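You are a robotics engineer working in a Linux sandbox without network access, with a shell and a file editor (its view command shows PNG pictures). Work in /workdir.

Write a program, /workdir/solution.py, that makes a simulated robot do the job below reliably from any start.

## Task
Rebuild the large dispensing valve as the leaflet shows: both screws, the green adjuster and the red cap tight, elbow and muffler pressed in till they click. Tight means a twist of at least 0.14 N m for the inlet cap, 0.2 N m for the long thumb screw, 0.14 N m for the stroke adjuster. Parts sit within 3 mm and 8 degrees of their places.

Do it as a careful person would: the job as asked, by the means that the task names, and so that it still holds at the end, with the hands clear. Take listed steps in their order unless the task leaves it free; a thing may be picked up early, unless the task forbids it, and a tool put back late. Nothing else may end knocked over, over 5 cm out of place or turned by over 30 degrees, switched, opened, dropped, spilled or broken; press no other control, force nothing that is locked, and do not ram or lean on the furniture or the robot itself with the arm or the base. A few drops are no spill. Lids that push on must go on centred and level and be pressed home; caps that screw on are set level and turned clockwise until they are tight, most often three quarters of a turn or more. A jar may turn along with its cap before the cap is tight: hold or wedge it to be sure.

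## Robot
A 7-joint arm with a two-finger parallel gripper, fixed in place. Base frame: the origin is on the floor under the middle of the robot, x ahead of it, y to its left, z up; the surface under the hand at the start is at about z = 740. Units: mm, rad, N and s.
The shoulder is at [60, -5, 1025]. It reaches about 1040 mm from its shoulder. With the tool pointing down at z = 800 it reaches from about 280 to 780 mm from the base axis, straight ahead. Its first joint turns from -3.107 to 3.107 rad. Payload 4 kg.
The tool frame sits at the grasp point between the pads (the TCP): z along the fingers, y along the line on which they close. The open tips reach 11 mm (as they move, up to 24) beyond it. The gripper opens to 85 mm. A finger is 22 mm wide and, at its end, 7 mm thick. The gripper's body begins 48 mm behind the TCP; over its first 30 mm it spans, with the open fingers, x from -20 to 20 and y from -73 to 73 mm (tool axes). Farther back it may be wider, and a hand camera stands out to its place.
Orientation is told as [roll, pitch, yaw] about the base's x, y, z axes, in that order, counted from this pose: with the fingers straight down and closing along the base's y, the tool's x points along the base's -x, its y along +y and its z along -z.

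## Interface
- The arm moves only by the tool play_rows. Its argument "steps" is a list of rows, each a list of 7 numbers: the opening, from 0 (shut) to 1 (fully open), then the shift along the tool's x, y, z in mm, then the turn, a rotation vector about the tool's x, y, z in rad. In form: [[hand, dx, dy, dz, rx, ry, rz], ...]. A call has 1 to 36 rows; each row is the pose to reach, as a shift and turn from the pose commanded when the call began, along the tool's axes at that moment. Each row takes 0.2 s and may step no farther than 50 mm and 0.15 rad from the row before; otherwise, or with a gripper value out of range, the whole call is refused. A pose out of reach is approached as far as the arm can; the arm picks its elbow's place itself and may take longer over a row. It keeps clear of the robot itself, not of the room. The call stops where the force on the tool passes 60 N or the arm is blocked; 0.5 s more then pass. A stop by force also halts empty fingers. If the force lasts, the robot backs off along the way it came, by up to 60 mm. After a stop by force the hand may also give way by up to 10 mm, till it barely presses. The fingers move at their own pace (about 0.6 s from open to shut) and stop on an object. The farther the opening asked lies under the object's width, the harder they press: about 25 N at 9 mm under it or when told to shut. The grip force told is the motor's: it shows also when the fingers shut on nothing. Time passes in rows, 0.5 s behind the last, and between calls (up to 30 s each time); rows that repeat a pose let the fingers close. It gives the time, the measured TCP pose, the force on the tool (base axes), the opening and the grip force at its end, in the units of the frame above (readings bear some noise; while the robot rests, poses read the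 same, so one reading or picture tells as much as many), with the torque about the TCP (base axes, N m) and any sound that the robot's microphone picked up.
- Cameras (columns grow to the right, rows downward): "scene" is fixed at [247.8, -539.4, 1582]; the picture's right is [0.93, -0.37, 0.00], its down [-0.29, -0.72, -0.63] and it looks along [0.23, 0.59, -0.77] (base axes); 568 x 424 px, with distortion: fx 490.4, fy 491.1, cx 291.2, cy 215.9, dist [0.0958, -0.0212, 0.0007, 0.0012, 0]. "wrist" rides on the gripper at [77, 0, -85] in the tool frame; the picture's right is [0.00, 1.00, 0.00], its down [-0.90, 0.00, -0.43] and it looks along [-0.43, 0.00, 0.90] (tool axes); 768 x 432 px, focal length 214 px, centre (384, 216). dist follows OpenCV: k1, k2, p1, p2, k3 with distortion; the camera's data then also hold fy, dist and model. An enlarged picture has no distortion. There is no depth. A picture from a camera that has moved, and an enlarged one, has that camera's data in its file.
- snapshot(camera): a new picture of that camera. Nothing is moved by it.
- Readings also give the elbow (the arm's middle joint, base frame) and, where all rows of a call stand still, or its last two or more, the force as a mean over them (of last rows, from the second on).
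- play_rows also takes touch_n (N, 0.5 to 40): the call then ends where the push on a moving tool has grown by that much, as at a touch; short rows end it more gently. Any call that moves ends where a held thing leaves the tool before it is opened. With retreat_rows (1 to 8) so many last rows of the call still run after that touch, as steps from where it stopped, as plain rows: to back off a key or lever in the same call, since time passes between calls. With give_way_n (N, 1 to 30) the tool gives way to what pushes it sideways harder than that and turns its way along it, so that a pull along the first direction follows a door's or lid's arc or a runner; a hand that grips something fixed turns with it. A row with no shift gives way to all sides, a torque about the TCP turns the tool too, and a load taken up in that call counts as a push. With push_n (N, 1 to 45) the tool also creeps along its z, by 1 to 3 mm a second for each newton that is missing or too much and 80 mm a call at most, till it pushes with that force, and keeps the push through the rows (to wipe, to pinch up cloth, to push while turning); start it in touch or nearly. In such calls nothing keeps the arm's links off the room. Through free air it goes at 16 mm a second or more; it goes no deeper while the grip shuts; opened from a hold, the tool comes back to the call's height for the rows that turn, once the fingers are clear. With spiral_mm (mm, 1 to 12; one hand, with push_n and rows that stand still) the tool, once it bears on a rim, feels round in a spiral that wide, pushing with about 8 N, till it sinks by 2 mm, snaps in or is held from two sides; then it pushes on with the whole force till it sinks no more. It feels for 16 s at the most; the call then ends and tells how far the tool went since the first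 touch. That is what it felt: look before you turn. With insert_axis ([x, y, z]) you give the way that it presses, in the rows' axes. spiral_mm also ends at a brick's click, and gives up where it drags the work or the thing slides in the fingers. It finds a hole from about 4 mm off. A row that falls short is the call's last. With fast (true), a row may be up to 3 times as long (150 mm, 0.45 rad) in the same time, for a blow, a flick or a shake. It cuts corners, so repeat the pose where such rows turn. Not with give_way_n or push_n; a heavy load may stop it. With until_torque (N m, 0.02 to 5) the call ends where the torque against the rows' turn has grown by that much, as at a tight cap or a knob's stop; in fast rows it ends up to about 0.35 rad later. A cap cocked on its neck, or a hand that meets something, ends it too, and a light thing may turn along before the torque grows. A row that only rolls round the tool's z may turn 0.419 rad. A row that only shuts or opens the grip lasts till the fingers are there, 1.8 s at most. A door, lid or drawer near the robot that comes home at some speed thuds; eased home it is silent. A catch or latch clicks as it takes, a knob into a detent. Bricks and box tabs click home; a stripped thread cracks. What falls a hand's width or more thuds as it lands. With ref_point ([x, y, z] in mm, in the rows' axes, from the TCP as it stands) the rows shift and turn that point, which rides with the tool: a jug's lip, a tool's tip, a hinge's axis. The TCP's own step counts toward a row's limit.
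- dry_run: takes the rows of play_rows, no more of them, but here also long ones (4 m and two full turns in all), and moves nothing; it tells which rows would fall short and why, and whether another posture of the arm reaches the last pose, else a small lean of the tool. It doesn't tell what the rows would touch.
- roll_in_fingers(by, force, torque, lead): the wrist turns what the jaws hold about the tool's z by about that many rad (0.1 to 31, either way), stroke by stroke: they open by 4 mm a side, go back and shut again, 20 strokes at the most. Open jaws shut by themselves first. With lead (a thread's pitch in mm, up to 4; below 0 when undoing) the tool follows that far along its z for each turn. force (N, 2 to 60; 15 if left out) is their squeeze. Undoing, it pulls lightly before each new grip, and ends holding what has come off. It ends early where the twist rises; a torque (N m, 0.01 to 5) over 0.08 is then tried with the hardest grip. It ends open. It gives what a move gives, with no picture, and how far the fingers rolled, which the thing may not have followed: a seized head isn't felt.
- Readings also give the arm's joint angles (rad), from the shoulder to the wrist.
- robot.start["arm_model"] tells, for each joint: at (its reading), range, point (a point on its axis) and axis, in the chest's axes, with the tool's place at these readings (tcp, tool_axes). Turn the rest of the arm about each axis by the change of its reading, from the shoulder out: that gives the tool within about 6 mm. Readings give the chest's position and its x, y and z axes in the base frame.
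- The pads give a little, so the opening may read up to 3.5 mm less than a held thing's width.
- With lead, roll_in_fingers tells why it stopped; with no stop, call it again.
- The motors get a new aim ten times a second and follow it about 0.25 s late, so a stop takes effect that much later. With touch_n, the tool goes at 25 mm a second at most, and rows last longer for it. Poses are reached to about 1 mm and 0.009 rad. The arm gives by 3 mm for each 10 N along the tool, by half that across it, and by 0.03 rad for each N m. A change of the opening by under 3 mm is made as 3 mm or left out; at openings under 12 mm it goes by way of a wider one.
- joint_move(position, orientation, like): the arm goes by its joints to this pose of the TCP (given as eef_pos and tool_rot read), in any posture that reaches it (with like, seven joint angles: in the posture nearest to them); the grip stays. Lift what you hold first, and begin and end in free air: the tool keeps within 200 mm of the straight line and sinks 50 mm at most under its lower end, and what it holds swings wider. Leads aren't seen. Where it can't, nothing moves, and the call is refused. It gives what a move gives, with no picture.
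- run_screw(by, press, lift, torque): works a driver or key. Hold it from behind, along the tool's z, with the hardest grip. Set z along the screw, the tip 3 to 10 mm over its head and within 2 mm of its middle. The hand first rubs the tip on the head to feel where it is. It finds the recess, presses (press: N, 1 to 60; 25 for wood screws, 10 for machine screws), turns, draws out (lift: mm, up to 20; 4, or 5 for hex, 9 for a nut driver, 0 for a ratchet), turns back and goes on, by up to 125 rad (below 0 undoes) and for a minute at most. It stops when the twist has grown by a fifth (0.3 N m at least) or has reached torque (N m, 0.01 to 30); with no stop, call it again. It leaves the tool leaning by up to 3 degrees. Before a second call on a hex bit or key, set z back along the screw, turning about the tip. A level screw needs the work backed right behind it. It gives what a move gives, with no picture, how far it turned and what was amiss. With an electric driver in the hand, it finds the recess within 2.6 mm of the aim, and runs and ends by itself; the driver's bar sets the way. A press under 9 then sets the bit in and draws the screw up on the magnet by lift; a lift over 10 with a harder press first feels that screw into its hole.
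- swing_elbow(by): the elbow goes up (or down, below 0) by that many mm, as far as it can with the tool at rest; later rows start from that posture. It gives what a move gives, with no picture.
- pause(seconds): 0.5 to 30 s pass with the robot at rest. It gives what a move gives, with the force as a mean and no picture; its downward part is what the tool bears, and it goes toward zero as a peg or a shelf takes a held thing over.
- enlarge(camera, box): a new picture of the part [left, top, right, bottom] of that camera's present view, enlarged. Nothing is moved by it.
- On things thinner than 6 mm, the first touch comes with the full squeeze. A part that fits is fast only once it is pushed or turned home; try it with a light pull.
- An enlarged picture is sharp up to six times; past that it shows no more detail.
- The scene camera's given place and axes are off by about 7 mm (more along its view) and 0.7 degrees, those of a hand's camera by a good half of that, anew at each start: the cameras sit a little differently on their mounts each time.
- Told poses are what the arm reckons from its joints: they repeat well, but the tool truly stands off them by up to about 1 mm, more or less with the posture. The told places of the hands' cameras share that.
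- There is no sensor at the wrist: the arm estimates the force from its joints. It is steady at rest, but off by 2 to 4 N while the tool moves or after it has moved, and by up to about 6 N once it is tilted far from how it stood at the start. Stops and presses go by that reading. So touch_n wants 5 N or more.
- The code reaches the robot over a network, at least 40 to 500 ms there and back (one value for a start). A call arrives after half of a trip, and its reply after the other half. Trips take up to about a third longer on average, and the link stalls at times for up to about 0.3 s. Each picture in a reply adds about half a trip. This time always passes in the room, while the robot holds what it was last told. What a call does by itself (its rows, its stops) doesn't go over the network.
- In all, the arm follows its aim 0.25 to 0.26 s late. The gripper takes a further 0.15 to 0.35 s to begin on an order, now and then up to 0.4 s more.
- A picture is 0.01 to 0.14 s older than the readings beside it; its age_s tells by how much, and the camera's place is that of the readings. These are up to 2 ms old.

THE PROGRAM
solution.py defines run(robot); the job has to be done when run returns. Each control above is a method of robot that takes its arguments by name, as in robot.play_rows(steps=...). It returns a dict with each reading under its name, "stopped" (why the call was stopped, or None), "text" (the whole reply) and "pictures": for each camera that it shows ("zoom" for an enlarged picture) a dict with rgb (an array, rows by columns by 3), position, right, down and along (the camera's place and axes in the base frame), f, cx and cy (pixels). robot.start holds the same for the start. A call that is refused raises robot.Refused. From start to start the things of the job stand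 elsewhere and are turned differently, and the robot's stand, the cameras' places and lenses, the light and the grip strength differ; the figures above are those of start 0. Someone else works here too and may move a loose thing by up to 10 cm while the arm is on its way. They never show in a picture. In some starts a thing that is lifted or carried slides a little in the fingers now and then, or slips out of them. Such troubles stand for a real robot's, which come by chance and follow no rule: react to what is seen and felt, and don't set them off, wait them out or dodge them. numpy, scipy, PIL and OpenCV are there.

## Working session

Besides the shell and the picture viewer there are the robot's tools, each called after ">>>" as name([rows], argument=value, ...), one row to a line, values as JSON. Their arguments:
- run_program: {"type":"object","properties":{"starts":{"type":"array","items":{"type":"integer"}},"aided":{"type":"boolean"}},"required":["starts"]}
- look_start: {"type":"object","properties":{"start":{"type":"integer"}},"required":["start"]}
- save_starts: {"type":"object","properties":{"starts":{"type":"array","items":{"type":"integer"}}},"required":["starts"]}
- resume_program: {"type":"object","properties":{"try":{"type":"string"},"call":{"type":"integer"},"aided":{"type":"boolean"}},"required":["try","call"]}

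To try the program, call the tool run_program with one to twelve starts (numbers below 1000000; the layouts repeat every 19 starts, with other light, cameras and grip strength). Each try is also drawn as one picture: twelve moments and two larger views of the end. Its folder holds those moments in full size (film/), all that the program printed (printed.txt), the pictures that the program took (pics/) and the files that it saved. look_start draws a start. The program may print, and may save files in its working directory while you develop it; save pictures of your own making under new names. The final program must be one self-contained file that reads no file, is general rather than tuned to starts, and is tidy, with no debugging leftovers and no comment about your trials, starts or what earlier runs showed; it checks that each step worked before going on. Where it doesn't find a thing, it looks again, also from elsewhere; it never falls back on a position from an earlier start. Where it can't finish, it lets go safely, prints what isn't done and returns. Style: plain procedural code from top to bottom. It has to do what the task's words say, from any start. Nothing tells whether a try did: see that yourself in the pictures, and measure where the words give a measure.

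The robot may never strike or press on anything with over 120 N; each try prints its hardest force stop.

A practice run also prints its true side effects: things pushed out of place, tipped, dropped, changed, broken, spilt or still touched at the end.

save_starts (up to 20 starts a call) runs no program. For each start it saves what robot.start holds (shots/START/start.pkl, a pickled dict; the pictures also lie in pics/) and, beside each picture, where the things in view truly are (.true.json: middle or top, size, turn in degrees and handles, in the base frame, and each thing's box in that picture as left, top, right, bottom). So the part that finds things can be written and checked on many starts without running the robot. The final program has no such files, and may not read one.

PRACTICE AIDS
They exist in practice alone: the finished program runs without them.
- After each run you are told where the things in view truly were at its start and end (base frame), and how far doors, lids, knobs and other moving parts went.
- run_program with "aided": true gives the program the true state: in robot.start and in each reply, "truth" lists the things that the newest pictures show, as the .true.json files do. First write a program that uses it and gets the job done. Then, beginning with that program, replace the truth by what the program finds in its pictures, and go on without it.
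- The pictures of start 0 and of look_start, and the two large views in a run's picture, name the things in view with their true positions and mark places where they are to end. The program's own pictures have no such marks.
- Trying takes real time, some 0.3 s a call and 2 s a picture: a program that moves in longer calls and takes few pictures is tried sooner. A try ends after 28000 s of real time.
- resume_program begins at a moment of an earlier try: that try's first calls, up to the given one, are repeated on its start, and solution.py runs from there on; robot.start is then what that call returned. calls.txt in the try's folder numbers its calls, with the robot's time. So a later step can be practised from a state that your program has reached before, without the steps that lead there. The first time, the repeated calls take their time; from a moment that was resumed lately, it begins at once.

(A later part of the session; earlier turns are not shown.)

```bash
cd /workdir && cat src/a_head.py src/b_shape.py src/c_parts.py
```

```text
"""Rebuilds the large dispensing valve as its leaflet shows.

Lengths are in mm and angles in rad, in the robot's base frame. A pose is a 4 x 4 matrix.
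"""
import functools
import itertools
import math
import re
from types import SimpleNamespace

import cv2
import numpy as np
from scipy import ndimage, optimize, spatial
from scipy.spatial.transform import Rotation

PI = math.pi
UP = np.array([0.0, 0.0, 1.0])
CORNERS = np.stack(np.meshgrid(*[[-1, 1]] * 3), -1).reshape(-1, 3)
state = SimpleNamespace()


# ---------------------------------------------------------------- poses

def spin(vector):
    return Rotation.from_rotvec(vector).as_matrix()


def pose_of(place=(0, 0, 0), axes=np.eye(3)):
    pose = np.eye(4)
    pose[:3, :3], pose[:3, 3] = axes, place
    return pose


def apply(pose, points):
    return np.asarray(points, float) @ pose[:3, :3].T + pose[:3, 3]


def unapply(pose, points):
    return (np.asarray(points, float) - pose[:3, 3]) @ pose[:3, :3]


def unit(vectors):
    return vectors / (np.linalg.norm(vectors, axis=-1, keepdims=True) + 1e-9)


def wrap(angle):
    return (angle + PI) % (2 * PI) - PI


def slope_of(pose):
    """The angle between a pose's z and the upright."""
    return math.acos(np.clip(pose[2, 2], -1, 1))


def heading(vector):
    return math.atan2(vector[1], vector[0])


# ---------------------------------------------------------------- shapes

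def turned(colour, *profile, at=(0, 0, 0), axes=np.eye(3)):
    """A solid of revolution; its profile lists (radius, height) from the bottom up."""
    radii, heights = np.array(profile, float).T
    return SimpleNamespace(colour=colour, radii=radii, heights=heights, pose=pose_of(at, axes),
                           half=np.array([radii.max(), radii.max(), np.ptp(heights) / 2]),
                           middle=np.array([0, 0, (heights[0] + heights[-1]) / 2]),
                           corners=np.vstack([circle(radius, z, 5)[0] for radius, z in profile]))


def block(colour, xs, ys, zs):
    limits = np.array([xs, ys, zs], float)
    return SimpleNamespace(colour=colour, radii=None, pose=pose_of(limits.mean(axis=1)),
                           half=np.ptp(limits, axis=1) / 2, middle=np.zeros(3),
                           corners=CORNERS * np.ptp(limits, axis=1) / 2)


def hole(x, y, z, radius, chamfer=0.0, depth=None, colour=None, facing=1):
    """The mouth of a hole in a face that looks up (or down); colour is what shows inside it."""
    depth = chamfer if depth is None else depth
    rims = [(radius + chamfer, z)] + ([(radius, z - facing * depth)] if chamfer else [])
    return SimpleNamespace(at=np.array([x, y, z], float), rims=rims, colour=colour, facing=facing)


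def circle(radius, z, spacing):
    angles = np.linspace(0, 2 * PI, max(10, round(2 * PI * radius / spacing)), endpoint=False)
    cos, sin = np.cos(angles), np.sin(angles)
    return np.c_[radius * cos, radius * sin, 0 * cos + z], np.c_[-sin, cos, 0 * cos]


def line(start, end, spacing):
    count = max(1, round(np.linalg.norm(end - start) / spacing))
    points = start + (np.arange(count)[:, None] + 0.5) / count * (end - start)
    return points, np.tile(unit(end - start), (count, 1))


def gap_to(solid, points):
    """Distance of points (in the shape's frame) from a solid; below 0 inside it."""
    local = unapply(solid.pose, points)
    if solid.radii is None:
        over = np.abs(local) - solid.half
    else:
        radius = np.interp(local[..., 2], solid.heights + 1e-6 * np.arange(len(solid.heights)), solid.radii)
        over = np.stack([np.hypot(local[..., 0], local[..., 1]) - radius,
                         np.abs(local[..., 2] - solid.middle[2]) - solid.half[2]], -1)
    return np.linalg.norm(np.maximum(over, 0), axis=-1) + np.minimum(over.max(axis=-1), 0)


def skin_of(solid, spacing):
    """Points spread over a solid's surface."""
    if solid.radii is None:
        faces = []
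        for axis in range(3):
            ticks = [line(-solid.half[[k]], solid.half[[k]], spacing)[0][:, 0] for k in range(3)]
            ticks[axis] = [-solid.half[axis], solid.half[axis]]
            faces.append(np.stack(np.meshgrid(*ticks), -1).reshape(-1, 3))
    else:
        corners = np.c_[np.r_[0, solid.radii, 0], np.r_[solid.heights[0], solid.heights, solid.heights[-1]]]
        faces = [circle(radius, z, spacing)[0] for a, b in zip(corners, corners[1:])
                 if np.linalg.norm(b - a) > 1.5 for radius, z in line(a, b, spacing)[0]]
    return apply(solid.pose, np.vstack(faces))


def shape(solids, holes=(), spacing=1.5):
    """A thing's model: its solids, the points along its edges, and coloured points on its skin."""
    edges, lifts, skin, colours = [], [], [], []
    for solid in solids:
        if solid.radii is None:
            own = [line(a, b, spacing) for a in solid.corners for b in solid.corners
                   if (b > a).sum() == 1 == (a != b).sum()]
        else:
            own = [circle(radius, z, spacing) for radius, z in zip(solid.radii, solid.heights)]
        edges += [(apply(solid.pose, points), along @ solid.pose[:3, :3].T) for points, along in own]
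        lifts += [0 * points for points, _ in own]
        skin.append(skin_of(solid, 1.6 * spacing))
        colours += [solid.colour] * len(skin[-1])
    skin, colours = np.vstack(skin), np.array(colours, object)
    for mouth in holes:
        for radius, z in mouth.rims:
            points, along = circle(radius, z, min(spacing, 1.5))
            edges.append((points + mouth.at * [1, 1, 0], along))
            lifts.append(0 * points + UP * (mouth.at[2] - z))
        within = np.linalg.norm((skin - mouth.at) * [1, 1, 20], axis=1) < mouth.rims[0][0] + 0.3
        colours[within] = mouth.colour
    points, along = (np.vstack(column) for column in zip(*edges))
    painted = np.array([colour is not None for colour in colours])
    return SimpleNamespace(solids=solids, holes=holes, spacing=spacing, points=points, along=along,
                           probes=points + np.vstack(lifts), skin=skin[painted], colours=colours[painted],
                           hull=np.vstack([skin, points]))


def in_sight(model, points, eye, holes=()):
    """Which points (in the model's frame) the model doesn't hide from the eye; it may look down some holes."""
    steps = np.array([0.7, 1.5, 2.5, 4, 6, 9, 13, 18, 24, 32, 42, 55, 70, 90, 115])[:, None, None]
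    rays = points + steps * unit(eye - points)
    gaps = np.min([gap_to(solid, rays) for solid in model.solids], axis=0)
    for mouth in holes:
        gaps = np.maximum(gaps, mouth.rims[-1][0] - np.linalg.norm((rays - mouth.at)[..., :2], axis=-1))
    return gaps.min(axis=0) > -0.08


def outline(model, eye):
    """The points and directions of all edges and contours that show from the eye (model's frame)."""
    found, probes = [(model.points, model.along)], [model.probes]
    for solid in model.solids:
        if solid.radii is None:
            continue
        local = unapply(solid.pose, eye)
        for r0, r1, z0, z1 in zip(solid.radii, solid.radii[1:], solid.heights, solid.heights[1:]):
            cos = (r0 + (r1 - r0) * (local[2] - z0) / max(z1 - z0, 1e-6)) / max(np.hypot(*local[:2]), 1e-6)
            if z1 - z0 < 2.5 or abs(cos) > 0.95:
                continue
            for angle in heading(local) + np.array([-1, 1]) * math.acos(cos):
                out = np.array([math.cos(angle), math.sin(angle), 0])
                ends = apply(solid.pose, [r0 * out + z0 * UP, r1 * out + z1 * UP])
                found.append(line(*ends, 0.7 * model.spacing))
                probes.append(found[-1][0])
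    points, along = (np.vstack(column) for column in zip(*found))
    shown = in_sight(model, np.vstack(probes), eye)
    return points[shown], along[shown]


# ---------------------------------------------------------------- the things of the job
# A part's frame has its origin under its foot and z up, as the part sits in the finished valve.
# The valve's frame has its origin in the mouth of the bore, and x towards the inlet.

def ring(colour, radius, height, *holes):
    return shape([turned(colour, (radius - 1, 0), (radius, 1), (radius, height - 1), (radius - 1, height))], holes, 1.0)


def through(height, radius, chamfer, colour=None):
    return hole(0, 0, height, radius, chamfer, colour=colour), hole(0, 0, 0, radius, chamfer, facing=-1)


def pair(x, z, radius, chamfer):
    return [hole(side * x, 0, z, radius, chamfer) for side in (-1, 1)]


def dowels(foot, top):
    return [turned(None, (2.4, foot), (2.4, top - 1), (1.4, top), at=(side * 23, 0, 0)) for side in (-1, 1)]


def rack(height, holes):
    tabs = [block("white", (side * 84 - 6, side * 84 + 6), (-15, 15), (0, 2)) for side in (-1, 1)]
    bolts = [turned(None, (4.2, 2), (4.2, 6), at=(side * 84, 0, 0)) for side in (-1, 1)]
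    return shape([block("white", (-78, 78), (-15, 15), (0, height))] + tabs + bolts,
                 [hole(x, 0, height, radius, 0.9) for x, radius in holes], 2.5)


SIDEWAYS = spin([0, PI / 2, 0])
VALVE_HEIGHT, INLET_X, SCREW_X, BLUE_X, RED_X = 72.0, 83.0, 35.0, -70.0, -100.0
MODELS = {
    "valve": shape(
        [block("dark", (-60, 115.5), (-42, 42), (-72, -65.5)), block("metal", (-42, 100), (-22, 22), (-40, 0)),
         turned("brass", (10.2, 0), (10.2, 17.6), at=(INLET_X, 0, 0))] + dowels(0, 22)
        + [turned(None, (4.2, -65.5), (4.2, -60.5), at=(x, y, 0)) for x in (-49, 104.5) for y in (-31.2, 31.2)],
        [hole(0, 0, 0, 11, 1), hole(INLET_X, 0, 17.6, 8.1)] + pair(SCREW_X, 0, 3.3, 0.75), 2.5),
    "low rack": rack(19, [(-60, 4.2), (0, 3.2), (60, 4.2)]),
    "tall rack": rack(44, [(-62, 3.3), (0, 3.2), (62, 3.3)]),
    "strainer": shape([turned("slate", (6.2, 0), (7.1, 1), (7.1, 24)), turned("brass", (7.2, 24), (7.2, 28))],
                      [hole(0, 0, 28, 4.9, colour="metal")], 1.0),
    "cap": shape([turned("red", (14, 0), (14, 28.8), (12.8, 30))], [hole(0, 0, 0, 10.5, colour="red", facing=-1)], 1.2),
    "seat": ring("slate", 10.5, 18, hole(0, 0, 18, 3.4, 2.9, 3.3, "dark"), hole(0, 0, 0, 3.3, facing=-1)),
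    "lantern ring": ring("brass", 10.5, 15, *through(15, 3.4, 1.5)),
    "packing": ring("white", 10.5, 12, *through(12, 3.3, 1.5)),
    "plate": shape([block("tan", (-42, 42), (-22, 22), (0, 12))],
                   [hole(0, 0, 12, 11, 0.9)] + pair(23, 12, 2.8, 0.6) + pair(SCREW_X, 12, 3.4, 0.6), 2.0),
    "cylinder": shape([block("metal", (-42, 42), (-22, 22), (0, 46))] + dowels(46, 54),
                      [hole(0, 0, 46, 15, 1.1, colour="metal")] + pair(SCREW_X, 46, 3.4, 0.8), 2.0),
    "buffer ring": ring("orange", 14, 12, *through(12, 7.8, 0.5)),
    "piston": shape(
        [turned("metal", (0.6, 0), (2.95, 4.7), (2.95, 56)),
         turned("metal", (13.6, 56), (14.6, 57), (14.6, 59.7), (14.6, 65.3), (14.6, 68), (13.6, 69)),
         turned("metal", (7, 69), (7, 92.8), (5.8, 94))], (), 1.5),
    "spring": shape([turned("blue", (9.85, 1.2), (9.85, 24.8))],
                    [hole(0, 0, 24.8, 7.6), hole(0, 0, 1.2, 7.6, facing=-1)], 1.0),
    "cup": shape([turned("yellow", (12.6, 0), (12.6, 9.9), (11.4, 11))],
                 [hole(0, 0, 0, 10.3, colour="yellow", facing=-1)], 1.0),
    "cover": shape(
        [block("dark", (-42, 42), (-22, 22), (0, 26)), block("dark", (-112, -42), (-22, 22), (0, 12)),
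         turned("metal", (8.7, 26), (8.7, 31))]
        + [turned(None, (radius, 12), (radius, 22), at=(x, 0, 0)) for x, radius in ((BLUE_X, 7.5), (RED_X, 8.5))]
        + [turned("blue", (6.7, 24.5), (6.7, 27), at=(BLUE_X, 0, 0)),
           turned("red", (7.7, 24.5), (7.7, 27), at=(RED_X, 0, 0))],
        [hole(0, 0, 31, 4.1, 1.1), hole(BLUE_X, 0, 27, 2.9, 0.7), hole(RED_X, 0, 27, 3.9, 0.7)]
        + pair(SCREW_X, 26, 3.4, 1.1), 2.0),
    "screw": shape([turned("metal", (2.2, 0), (2.95, 1), (2.95, 93)), turned("metal", (6, 93), (6, 105)),
                    turned("metal", (12.2, 105), (12.2, 118.2), (11.4, 119))], (), 1.5),
    "adjuster": shape([turned("metal", (2.9, 0), (3.85, 1), (3.85, 9.3)), turned("metal", (7.05, 9.3), (7.05, 37.2)),
                       turned("green", (14.1, 37.2), (14.1, 51), (13.1, 52))], (), 1.2),
    "elbow": shape([turned("metal", (2.2, 0), (3, 1), (3, 13)), turned("blue", (6.5, 13), (6.5, 35.8), (5.3, 37)),
                    turned("blue", (5.5, 0), (5.5, 16), at=(0, 0, 30.3), axes=SIDEWAYS),
                    turned("metal", (4.9, 16), (4.9, 18.9), at=(0, 0, 30.3), axes=SIDEWAYS)], (), 1.0),
    "muffler": shape([turned("dark", (3.1, 0), (3.9, 1), (3.9, 13)), turned("dark", (8.85, 13), (8.85, 20)),
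                      turned("white", (8.55, 20), (8.55, 45), (6.6, 47))], (), 1.2),
}


def resting(model, axes):
    """The pose in which a thing that is turned so rests on z = 0, with its middle over the origin."""
    points = model.hull @ axes.T
    return pose_of(-np.r_[(points.min(axis=0) + points.max(axis=0))[:2] / 2, points[:, 2].min()], axes)


def lying(slope=0.0, roll=0.0):
    return spin([0, PI / 2 - slope, 0]) @ spin(roll * UP)


STANDING, OVERTURNED = np.eye(3), spin([0, PI, 0])
WAYS_UP = {"piston": [lying(), lying(-0.29)], "screw": [lying(0.089)], "adjuster": [lying(0.245), OVERTURNED],
           "elbow": [lying(roll=PI / 2), lying(roll=-PI / 2)], "muffler": [lying(), OVERTURNED],
           "cylinder": [STANDING, spin([PI / 2, 0, 0])],
           **dict.fromkeys(["lantern ring", "packing", "buffer ring", "spring"], [STANDING, lying()]),
           **dict.fromkeys(["plate", "cover", "valve", "low rack", "tall rack"], [STANDING])}
RESTS = {kind: [resting(model, axes) for axes in WAYS_UP.get(kind, [STANDING, lying(), OVERTURNED])]
         for kind, model in MODELS.items()}
LONG_PARTS = ("piston", "screw", "adjuster", "elbow", "muffler")
HOVER, SEATED = 14.0, 4.5


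def socket(host, x, seat, mouth, entry=None, turn=0.0, slack=0.0, lead=0.0, torque=0.0):
    """A place on a host, x along it, with the heights (in its frame) of the seated foot, the rim and the way in.

    A thread (with its lead, and the torque that makes it tight) or a catch first holds the foot up by the slack.
    """
    return SimpleNamespace(host=host, pose=pose_of((x, 0, seat), spin(turn * UP)), mouth=mouth, slack=slack,
                           rise=(mouth if entry is None else entry) - seat + HOVER, lead=lead, torque=torque)


# The parts in the leaflet's order.
SOCKETS = {
    "strainer": socket("valve", INLET_X, 0, 17.6),
    "cap": socket("valve", INLET_X, 5, 0, entry=28, slack=3.5, lead=1.5, torque=0.14),
    "seat": socket("valve", 0, -34, 0),
    "lantern ring": socket("valve", 0, -15.7, 0),
    "packing": socket("valve", 0, -0.5, 0),
    "plate": socket("valve", 0, 0, 0, entry=22),
    "cylinder": socket("plate", 0, 12, 12, entry=22),
    "buffer ring": socket("cylinder", 0, 8, 46),
    "piston": socket("cylinder", 0, -35.5, 46, entry=54),
    "spring": socket("cylinder", 0, 33.5, 46, entry=60),
    "cup": socket("cylinder", 0, 54, 46, entry=61),
    "cover": socket("cylinder", 0, 46, 46, entry=66),
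    "first screw": socket("cover", SCREW_X, -66.7, 26, slack=7.2, lead=1.0, torque=0.2),
    "second screw": socket("cover", -SCREW_X, -66.7, 26, slack=7.2, lead=1.0, torque=0.2),
    "adjuster": socket("cover", 0, 21.3, 31, slack=3.7, lead=1.0, torque=0.14),
    "elbow": socket("cover", BLUE_X, 14.2, 27, turn=-PI / 2, slack=1.0),
    "muffler": socket("cover", RED_X, 14.2, 27, slack=1.0),
}
```

```bash
cd /workdir && cat src/d_fit.py src/e_arm.py
```

```text
# ---------------------------------------------------------------- fitting shapes to pictures

FINE = 2000.0  # Filtered pictures are kept as whole multiples of 1 / FINE, which halves their size.


def project(view, points):
    local = unapply(view.pose, points)
    return local[..., :2] / np.maximum(local[..., 2:], 1.0) * view.f + view.centre


def on_plane(view, pixels, z):
    """Where the rays through pixels meet the level plane at height z."""
    flat = (np.asarray(pixels, float) - view.centre) / view.f
    rays = np.concatenate([flat, np.ones(flat.shape[:-1] + (1,))], -1) @ view.pose[:3, :3].T
    return view.pose[:3, 3] + rays * (z - view.pose[2, 3]) / np.minimum(rays[..., 2:], -1e-3)


def in_frame(view, pixels, margin=3):
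    return ((pixels > margin) & (pixels < np.array(view.rgb.shape[1::-1]) - 1 - margin)).all(axis=-1)


def pixels_per_mm(view, point):
    return view.f / unapply(view.pose, point)[2]


def sample(image, pixels):
    flat = pixels.reshape(-1, pixels.shape[-2], 2).astype(np.float32)
    values = cv2.remap(image, flat[..., 0], flat[..., 1], cv2.INTER_LINEAR, borderMode=cv2.BORDER_CONSTANT)
    return values.reshape(pixels.shape[:-1] + image.shape[2:])


def lookup(image, pixels):
    """The values of a plane picture at the nearest pixels; 0 outside it."""
    columns, rows = np.clip(np.round(pixels).astype(int) + 1, 0, np.array(image.shape[::-1]) + 1).T
    return np.pad(image, 1)[rows, columns]


def edge_field(view, blur):
    """The picture's edges as (cos, sin) of twice their direction, about FINE long on a clear edge."""
    if blur not in view.fields:
        smooth = cv2.GaussianBlur(np.sqrt(view.rgb.astype(np.float32) + 8), (0, 0), blur)
        dx, dy = (cv2.Sobel(smooth, cv2.CV_32F, *order) / 8 for order in ((1, 0), (0, 1)))
        xx, yy, xy = (dx * dx).sum(axis=2), (dy * dy).sum(axis=2), (dx * dy).sum(axis=2)
        floor = max(4 * float(np.median(xx + yy)), (0.16 / blur) ** 2)
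        scale = cv2.dilate(xx + yy, np.ones((2 * round(1.2 * blur) + 1,) * 2, np.uint8)) + floor
        view.fields[blur] = SimpleNamespace(smooth=np.int16(FINE * smooth), floor=floor,
                                            turns=np.int16(np.dstack([xx - yy, 2 * xy]) * (FINE / scale[..., None])))
    return view.fields[blur]


def silhouette(view, solids, pose, margin):
    """The pixels that placed solids cover, with a margin in mm."""
    mask = np.zeros(view.rgb.shape[:2], np.uint8)
    for solid in solids:
        corners = apply(pose @ solid.pose, solid.corners)
        if unapply(view.pose, corners)[:, 2].min() > 10:
            rim = cv2.convexHull(np.round(project(view, corners)).astype(np.int32))
            cv2.fillConvexPoly(mask, rim, 1)
            cv2.polylines(mask, [rim], True, 1, max(1, round(2 * margin * pixels_per_mm(view, corners.mean(axis=0)))))
    return mask > 0


def uncovered(view, points, covers):
    """Which points none of some placed models hides from the camera."""
    shown = np.ones(len(points), bool)
    for model, pose in covers:
        holes = [mouth for mouth in model.holes if mouth.facing > 0]
        shown[shown] = in_sight(model, unapply(pose, points[shown]), unapply(pose, view.pose[:3, 3]), holes)
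        if pose is view.tool and shown.any():
            behind = lookup(silhouette(view, model.solids, pose, 0.3), project(view, points))
            shown &= ~behind | (unapply(pose, points)[:, 2] < 30)
    return shown


def seen_edges(view, model, pose, covers=()):
    """A placed model's visible edge points, their pixels and their normals in the picture."""
    points, along = outline(model, unapply(pose, view.pose[:3, 3]))
    points, along = apply(pose, points), along @ pose[:3, :3].T
    pixels = project(view, points)
    step = project(view, points + 0.1 * along) - pixels
    keep = (np.linalg.norm(step, axis=1) > 0.03 * pixels_per_mm(view, pose[:3, 3])) & uncovered(view, points, covers)
    return points[keep], pixels[keep], unit(step[keep])[:, ::-1] * [1, -1]


def edge_scores(view, pixels, normals, shifts, blur):
    """How well the edges match the picture, for each shift (in pixels) of them all."""
    moved = pixels + shifts[:, None]
    turns = np.c_[normals[:, 0] ** 2 - normals[:, 1] ** 2, 2 * normals[:, 0] * normals[:, 1]]
    total = (sample(edge_field(view, blur).turns, moved) * turns).sum(axis=(1, 2)) / FINE
    return total / np.maximum(in_frame(view, moved).sum(axis=1), 0.6 * len(pixels) + 1)


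def edge_offsets(view, pixels, normals, reach):
    """How far along each normal the nearest clear edge lies, and how clear it is (0 to 1)."""
    field = edge_field(view, 1.0)
    steps = np.arange(-reach - 1.5, reach + 1.6, 0.5)
    values = sample(field.smooth, pixels[:, None] + steps[:, None] * normals[:, None]) / FINE
    slope = np.linalg.norm(values[:, 2:] - values[:, :-2], axis=2)
    before, here, after = slope[:, :-2], slope[:, 1:-1], slope[:, 2:]
    clear = here ** 2 / (here ** 2 + field.floor) * (here >= before) * (here > after)
    best = (clear * here ** 0.3 * np.exp(-(steps[2:-2] / reach) ** 2)).argmax(axis=1)
    before, here, after, clear = (values[np.arange(len(best)), best] for values in (before, here, after, clear))
    offsets = steps[2:-2][best] + 0.25 * (after - before) / np.maximum(2 * here - before - after, 1e-6)
    return offsets * (clear > 0), clear * in_frame(view, pixels, reach + 2)


def edge_equations(view, model, pose, reach, covers=()):
    """For each edge point: its place, its miss in pixels, that miss per mm of motion, and a weight."""
    points, pixels, normals = seen_edges(view, model, pose, covers)
    keep = in_frame(view, pixels)
    if keep.sum() < 8:
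        return np.zeros((0, 3)), np.zeros(0), np.zeros((0, 3)), np.zeros(0)
    points, pixels, normals = points[keep], pixels[keep], normals[keep]
    misses, clear = edge_offsets(view, pixels, normals, reach)
    local = unapply(view.pose, points)
    rates = np.c_[normals, -(normals * local[:, :2]).sum(axis=1) / local[:, 2]] * view.f / local[:, 2:]
    return points, misses, rates @ view.pose[:3, :3].T, clear / (1 + (2.5 * misses / reach) ** 2) ** 2


def moved_by(pose, motion, frame):
    """The pose after a shift and a turn (six numbers) along and about a frame's axes."""
    return frame @ pose_of(motion[:3], spin(motion[3:])) @ np.linalg.inv(frame) @ pose


def refine(views, model, pose, spread, frame=None, reaches=(5, 4, 3, 2, 2), covers=(), prior=None):
    """Fits a pose to the edges; spread tells how far it may stray from the prior, in the frame's axes.

    Returns the pose and the share of the model's edges that the pictures bear out.
    """
    frame = pose_of(pose[:3, 3]) if frame is None else frame
    prior = pose if prior is None else prior
    stiffness = np.diag(np.array(spread, float) ** -2)
    for reach in reaches:
        stray = np.linalg.inv(frame) @ pose @ np.linalg.inv(prior) @ frame
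        matrix = stiffness.copy()
        pull = -stiffness @ np.r_[stray[:3, 3], Rotation.from_matrix(stray[:3, :3]).as_rotvec()]
        matches = [np.zeros(1)]
        for view in views:
            points, misses, rates, weights = edge_equations(view, model, pose, reach, covers)
            rates = rates @ frame[:3, :3]
            rows = np.c_[rates, np.cross(unapply(frame, points), rates)]
            matrix += 0.3 * (rows.T * weights) @ rows
            pull += 0.3 * (rows.T * weights) @ misses
            matches.append(np.sqrt(weights))
        pose = moved_by(pose, np.linalg.solve(matrix, pull), frame)
    return pose, float(np.concatenate(matches).mean())


def grid_shifts(reach, step):
    ticks = np.arange(-round(reach / step), round(reach / step) + 1) * step
    shifts = np.stack(np.meshgrid(ticks, ticks), -1).reshape(-1, 2)
    return shifts[np.hypot(*shifts.T) <= reach + 0.5 * step]


def search(view, model, poses, reach, covers=(), across=np.eye(3)[:2]):
    """The best of some poses, each tried all over a disc (radius reach, spanned by across)."""
    scale = pixels_per_mm(view, poses[0][:3, 3])
    blur = float(np.clip(round(reach * scale / 25), 1, 3))
    shifts = grid_shifts(reach, max(1.2 * blur / scale, reach / 24)) @ across
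    best, best_score = poses[0], -1.0
    for pose in poses:
        points, pixels, normals = seen_edges(view, model, pose, covers)
        if len(points) < 8:
            continue
        middle, some = points.mean(axis=0), slice(None, None, 1 + len(points) // 260)
        in_picture = project(view, middle + shifts) - project(view, middle)
        scores = edge_scores(view, pixels[some], normals[some], in_picture, blur)
        if scores.max() > best_score:
            best, best_score = pose_of(shifts[scores.argmax()]) @ pose, float(scores.max())
    return best, best_score



# ---------------------------------------------------------------- the arm and what it may hit

TABLE, LOOKOUT, LOOSE_HEIGHT = 740.0, 1035.0, 62.0
SHOULDER = np.array([60.0, 0.0, 1025.0])
UPPER_ARM, FOREARM, WRIST = 420.8, 314.4, 310.0
NEAREST, FARTHEST = 250.0, 727.0
FULLY_OPEN = 85.3
DOWN = np.diag([-1.0, 1.0, -1.0])


class Unfinished(Exception):
    """Raised where the job can't be taken any further."""


def tool_pose(place, yaw, tilt=0.0):
    """The fingers close along a level line; a tilt above 0 points them towards the camera's side."""
    return pose_of(place, spin(yaw * UP) @ spin([0, tilt, 0]) @ DOWN)


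HOME = tool_pose((400, 0, 1100), PI)


def yaw_of(tool):
    return heading(tool[:3, 1]) - PI / 2


def tilt_of(tool):
    return math.atan2(tool[2, 0], -tool[2, 2])


def bearing(place):
    return heading(np.asarray(place)[:2] - SHOULDER[:2])


def roll_of(tool):
    """The yaw as the arm feels it: its last joint is at its limits near 0 and a full turn."""
    return (yaw_of(tool) - bearing(tool[:3, 3])) % (2 * PI)


def raised(pose, height):
    return pose_of(height * UP) @ pose


def turned_about(pose, place, angle):
    return moved_by(pose, np.r_[0, 0, 0, angle * UP], pose_of(place))


def apart(one, other):
    """The distance and the angle between two poses."""
    return (float(np.linalg.norm(one[:3, 3] - other[:3, 3])),
            float(Rotation.from_matrix(one[:3, :3].T @ other[:3, :3]).magnitude()))


def tool_now():
    return pose_of(state.reply["eef_pos"], Rotation.from_euler("xyz", state.reply["tool_rot"]).as_matrix() @ DOWN)


def wrist_of(tool):
    return tool[:3, 3] - WRIST * tool[:3, 2] - SHOULDER


def reachable(tool):
    """Whether the arm gets there with its elbow up and its wrist's joints well inside their ranges."""
    wrist = wrist_of(tool)
    span = np.linalg.norm(wrist)
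    if not NEAREST - 1 < span < FARTHEST + 1:
        return False
    across = unit(np.cross(UP, wrist))
    forearm = spin(across * math.acos((FOREARM ** 2 + span ** 2 - UPPER_ARM ** 2) / (2 * FOREARM * span))) @ wrist / span
    hinge = unit(np.cross(forearm, tool[:3, 2]))
    return bool(forearm @ tool[:3, 2] > math.cos(1.9) and hinge @ across > -0.1 and hinge @ tool[:3, 1] < 0.9
                and math.cos(roll_of(tool)) < 0.9)


def within_reach(tool):
    """The pose, drawn towards the shoulder or pushed away from it, and then straightened, as far as the arm needs."""
    for share in np.linspace(0, 1, 11):
        eased = between(tool, tool_pose(tool[:3, 3], yaw_of(tool)), share) if share else tool
        wrist = wrist_of(eased)
        level = np.linalg.norm(wrist[:2])
        limits = np.sqrt(np.maximum(np.array([NEAREST, FARTHEST]) ** 2 - wrist[2] ** 2, 0))
        eased = pose_of(np.r_[wrist[:2] * (np.clip(level, *limits) / level - 1), 0]) @ eased
        if reachable(eased):
            break
    return eased


def tip_reach(width):
    """How far the fingertips reach beyond the TCP at an opening."""
    return math.sqrt(57.5 ** 2 - (width / 2 - 5.7) ** 2) - 33.0


def link(half_width, thickness, start, end):
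    """A bar of the gripper between two points (y, z) of the tool's frame."""
    bar = block(None, (-half_width, half_width), (-thickness / 2, thickness / 2), (0, math.dist(start, end)))
    bar.pose = pose_of((0, *start), spin([math.atan2(start[0] - end[0], end[1] - start[1]), 0, 0])) @ bar.pose
    return bar


@functools.lru_cache(maxsize=256)
def fingers(width):
    """The pads and their linkage at an opening."""
    half, tip = width / 2, tip_reach(width)
    swing = 0.57 - math.asin((half - 5.7) / 57.5)
    knuckle = (30.6 + 31.8 * math.cos(swing), -86.5 + 31.8 * math.sin(swing))
    bars = [(11, 7.5, (half + 3.75, tip), (half + 3.75, tip - 37.5)), (13.5, 9, (half + 5, tip - 19), (half + 28, tip - 52)),
            (20, 12, (half + 7.5, tip - 40), (13, -77)), (13.5, 14, (half + 24, tip - 48), knuckle)]
    return SimpleNamespace(holes=(), solids=[link(x, thickness, *np.multiply(ends, (side, 1)))
                                             for side in (-1, 1) for x, thickness, *ends in bars])


OPEN_PADS = shape([block(None, (-11.4, 11.4), sorted((43.1 * side, 49 * side)), (-26.2, 11.15)) for side in (-1, 1)])
HAND_BODY = [block(None, (-16, 16), (-62, 62), (-100, -64)), block(None, (-43, 43), (-43, 43), (-140, -63)),
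             block(None, (-62, -30), (-30, 30), (-115, -68)), block(None, (40, 104), (-24, 24), (-125, -66)),
             block(None, (-48, 80), (-48, 48), (-190, -135)), turned(None, (52, -370), (52, -135))]


def lowest(solids, pose):
    return min(apply(pose @ solid.pose, solid.corners)[:, 2].min() for solid in solids)


def obstacles(*without):
    """Points all over the things in the room, but for those named."""
    return np.vstack([state.clutter] + [apply(thing.pose, thing.model.hull[::2])
                                        for name, thing in state.things.items() if name not in without])


def room_round(solids, pose, points):
    """The least gap between placed solids and the points, up to 25 mm."""
    corners = np.vstack([apply(pose @ solid.pose, solid.corners) for solid in solids])
    near = points[((points > corners.min(axis=0) - 25) & (points < corners.max(axis=0) + 25)).all(axis=1)]
    return float(min(gap_to(solid, unapply(pose, near)).min(initial=25) for solid in solids))


def hand_room(tool, width, points):
    """The room round the hand at a pose; its body is to keep farther off than its fingers."""
    if lowest(HAND_BODY, tool) < TABLE + 6:
        return -1.0
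    return min(room_round(fingers(width).solids, tool, points), room_round(HAND_BODY, tool, points) - 5)


def order(control, **arguments):
    """Calls one of the robot's controls, and keeps its reply and whether it heard a catch take."""
    state.reply = getattr(state.robot, control)(**arguments)
    state.clicked = state.clicked or "snap" in (state.reply.get("heard") or "")
    state.aim = tool_now()


def play(poses, **options):
    """Takes the tool through the poses, a row each; tells whether it went all the way."""
    for first in range(0, len(poses), 20):
        steps = np.linalg.inv(state.aim) @ np.array(poses[first:first + 20])
        rows = np.c_[np.full(len(steps), state.opening / FULLY_OPEN), steps[:, :3, 3],
                     Rotation.from_matrix(steps[:, :3, :3]).as_rotvec()]
        order("play_rows", steps=rows.tolist(), **options)
        last = poses[first + len(steps) - 1]
        off, askew = apart(last, tool_now())
        if state.reply["stopped"] or off > 6 or askew > 0.04:
            return False
        state.aim = last
    return True


def between(one, other, share):
    turn = Rotation.from_matrix(one[:3, :3].T @ other[:3, :3]).as_rotvec()
    return pose_of(one[:3, 3] + share * (other[:3, 3] - one[:3, 3]), one[:3, :3] @ spin(share * turn))


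def straight(one, other, step):
    distance, angle = apart(one, other)
    count = max(1, math.ceil(max(distance / step, angle / 0.12)))
    return [between(one, other, (k + 1) / count) for k in range(count)]


def glide(goal, step=20.0, **options):
    """Moves in a straight line, by at most that many mm a row."""
    return play(straight(state.aim, goal, step) + [goal], **options)


def arc(start, goal, height):
    """Poses that lead up to a height, round the shoulder and down to the goal, keeping the last joint in range."""
    ends = np.array([[np.linalg.norm(tool[:2, 3] - SHOULDER[:2]), bearing(tool[:3, 3]), roll_of(tool)]
                     for tool in (start, goal)])
    ends[0][2] += 2 * PI * round((state.reply["joint angles"][6] + PI - ends[0][2]) / (2 * PI))
    leans = [pose_of(axes=spin(-yaw_of(tool) * UP) @ tool[:3, :3]) for tool in (start, goal)]
    marks = [raised(start, rise) for rise in np.linspace(0, height - start[2, 3], 5)]
    for share in np.linspace(0, 1, 25):
        radius, angle, roll = ends[0] + share * (ends[1] - ends[0])
        place = [SHOULDER[0] + radius * math.cos(angle), radius * math.sin(angle), height]
        marks.append(pose_of(place, spin((angle + roll) * UP)) @ between(*leans, share))
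    marks += [raised(goal, rise) for rise in np.linspace(height - goal[2, 3], 0, 5)]
    marks = [start] + [within_reach(mark) for mark in marks[1:-1]] + [goal]
    lengths = np.cumsum([0] + [max(np.divide(apart(a, b), (40, 0.12))) + 1e-6 for a, b in zip(marks, marks[1:])])
    places = np.interp(np.linspace(0, lengths[-1], math.ceil(lengths[-1]) + 1)[1:-1], lengths, np.arange(len(marks)))
    return [between(marks[int(place)], marks[int(place) + 1], place % 1) for place in places] + [goal]


def route(goal):
    """The lowest arc to a pose that keeps the hand and its load clear, or else the roomiest."""
    points = obstacles(state.held)
    load = state.things[state.held].model.solids if state.held else None

    def room(tool):
        gap = hand_room(tool, max(state.opening, state.reply["gripper_width"]), points)
        return min(gap, room_round(load, tool @ state.grip, points)) if load else gap

    least_height = max(state.aim[2, 3], goal[2, 3])
    if np.linalg.norm(goal[:2, 3] - state.aim[:2, 3]) > 30 or apart(state.aim, goal)[1] > 0.3:
        hanging = max(tool[2, 3] - lowest(load, tool @ state.grip) for tool in (state.aim, goal)) if load else 0
        least_height = max(least_height, TABLE + LOOSE_HEIGHT + max(hanging, 30))
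    wanted = min(15.0, room(state.aim) - 1, room(goal) - 1)
    best, best_room = None, -np.inf
    for rise in (0, 20, 40, 60, 90, 120, 160, 210, 270):
        poses = arc(state.aim, goal, least_height + rise)
        least = min(room(tool) for tool in straight(state.aim, poses[0], 20) + poses)
        if least > best_room + 1 or least >= wanted:
            best, best_room = poses, least
        if least >= wanted:
            break
    if best_room < wanted: note("tight travel", best_room, wanted)
    return best + [goal]


def travel(goal):
    """Goes to a pose, by way of home where the arm's posture keeps it from there; tells whether it got there."""
    arrived = play(route(goal))
    if not arrived: note("travel cut", state.reply["stopped"], apart(goal, tool_now()), np.array(state.reply["joint angles"]), goal, state.reply["text"])
    if not arrived and not state.reply["stopped"]:
        play(route(within_reach(raised(state.aim, max(0.0, HOME[2, 3] - state.aim[2, 3])))))
        unwind()
        arrived = play(route(goal))
        if not arrived: note("travel cut again", state.reply["stopped"], apart(goal, tool_now()), np.array(state.reply["joint angles"]), goal, state.reply["text"])
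    state.aim = between(state.aim, tool_now(), 0.5)
    return arrived


def unwind():
    """Goes home by the joints, into the posture that has the elbow up and the wrist's joints mid-range."""
    try:
        order("joint_move", position=HOME[:3, 3].tolist(), orientation=[0, 0, PI], like=[0, 0.1, 0, 1.5, 0, 1.5, 0])
        note("unwound", np.array(state.reply["joint angles"]), state.aim, state.reply["stopped"])
    except state.robot.Refused as reason:
        note("REFUSED", reason)


def set_opening(width):
    state.opening = float(np.clip(width, 0, FULLY_OPEN))
    play([state.aim])


def force_now():
    return np.array(state.reply["contact_force"])
```

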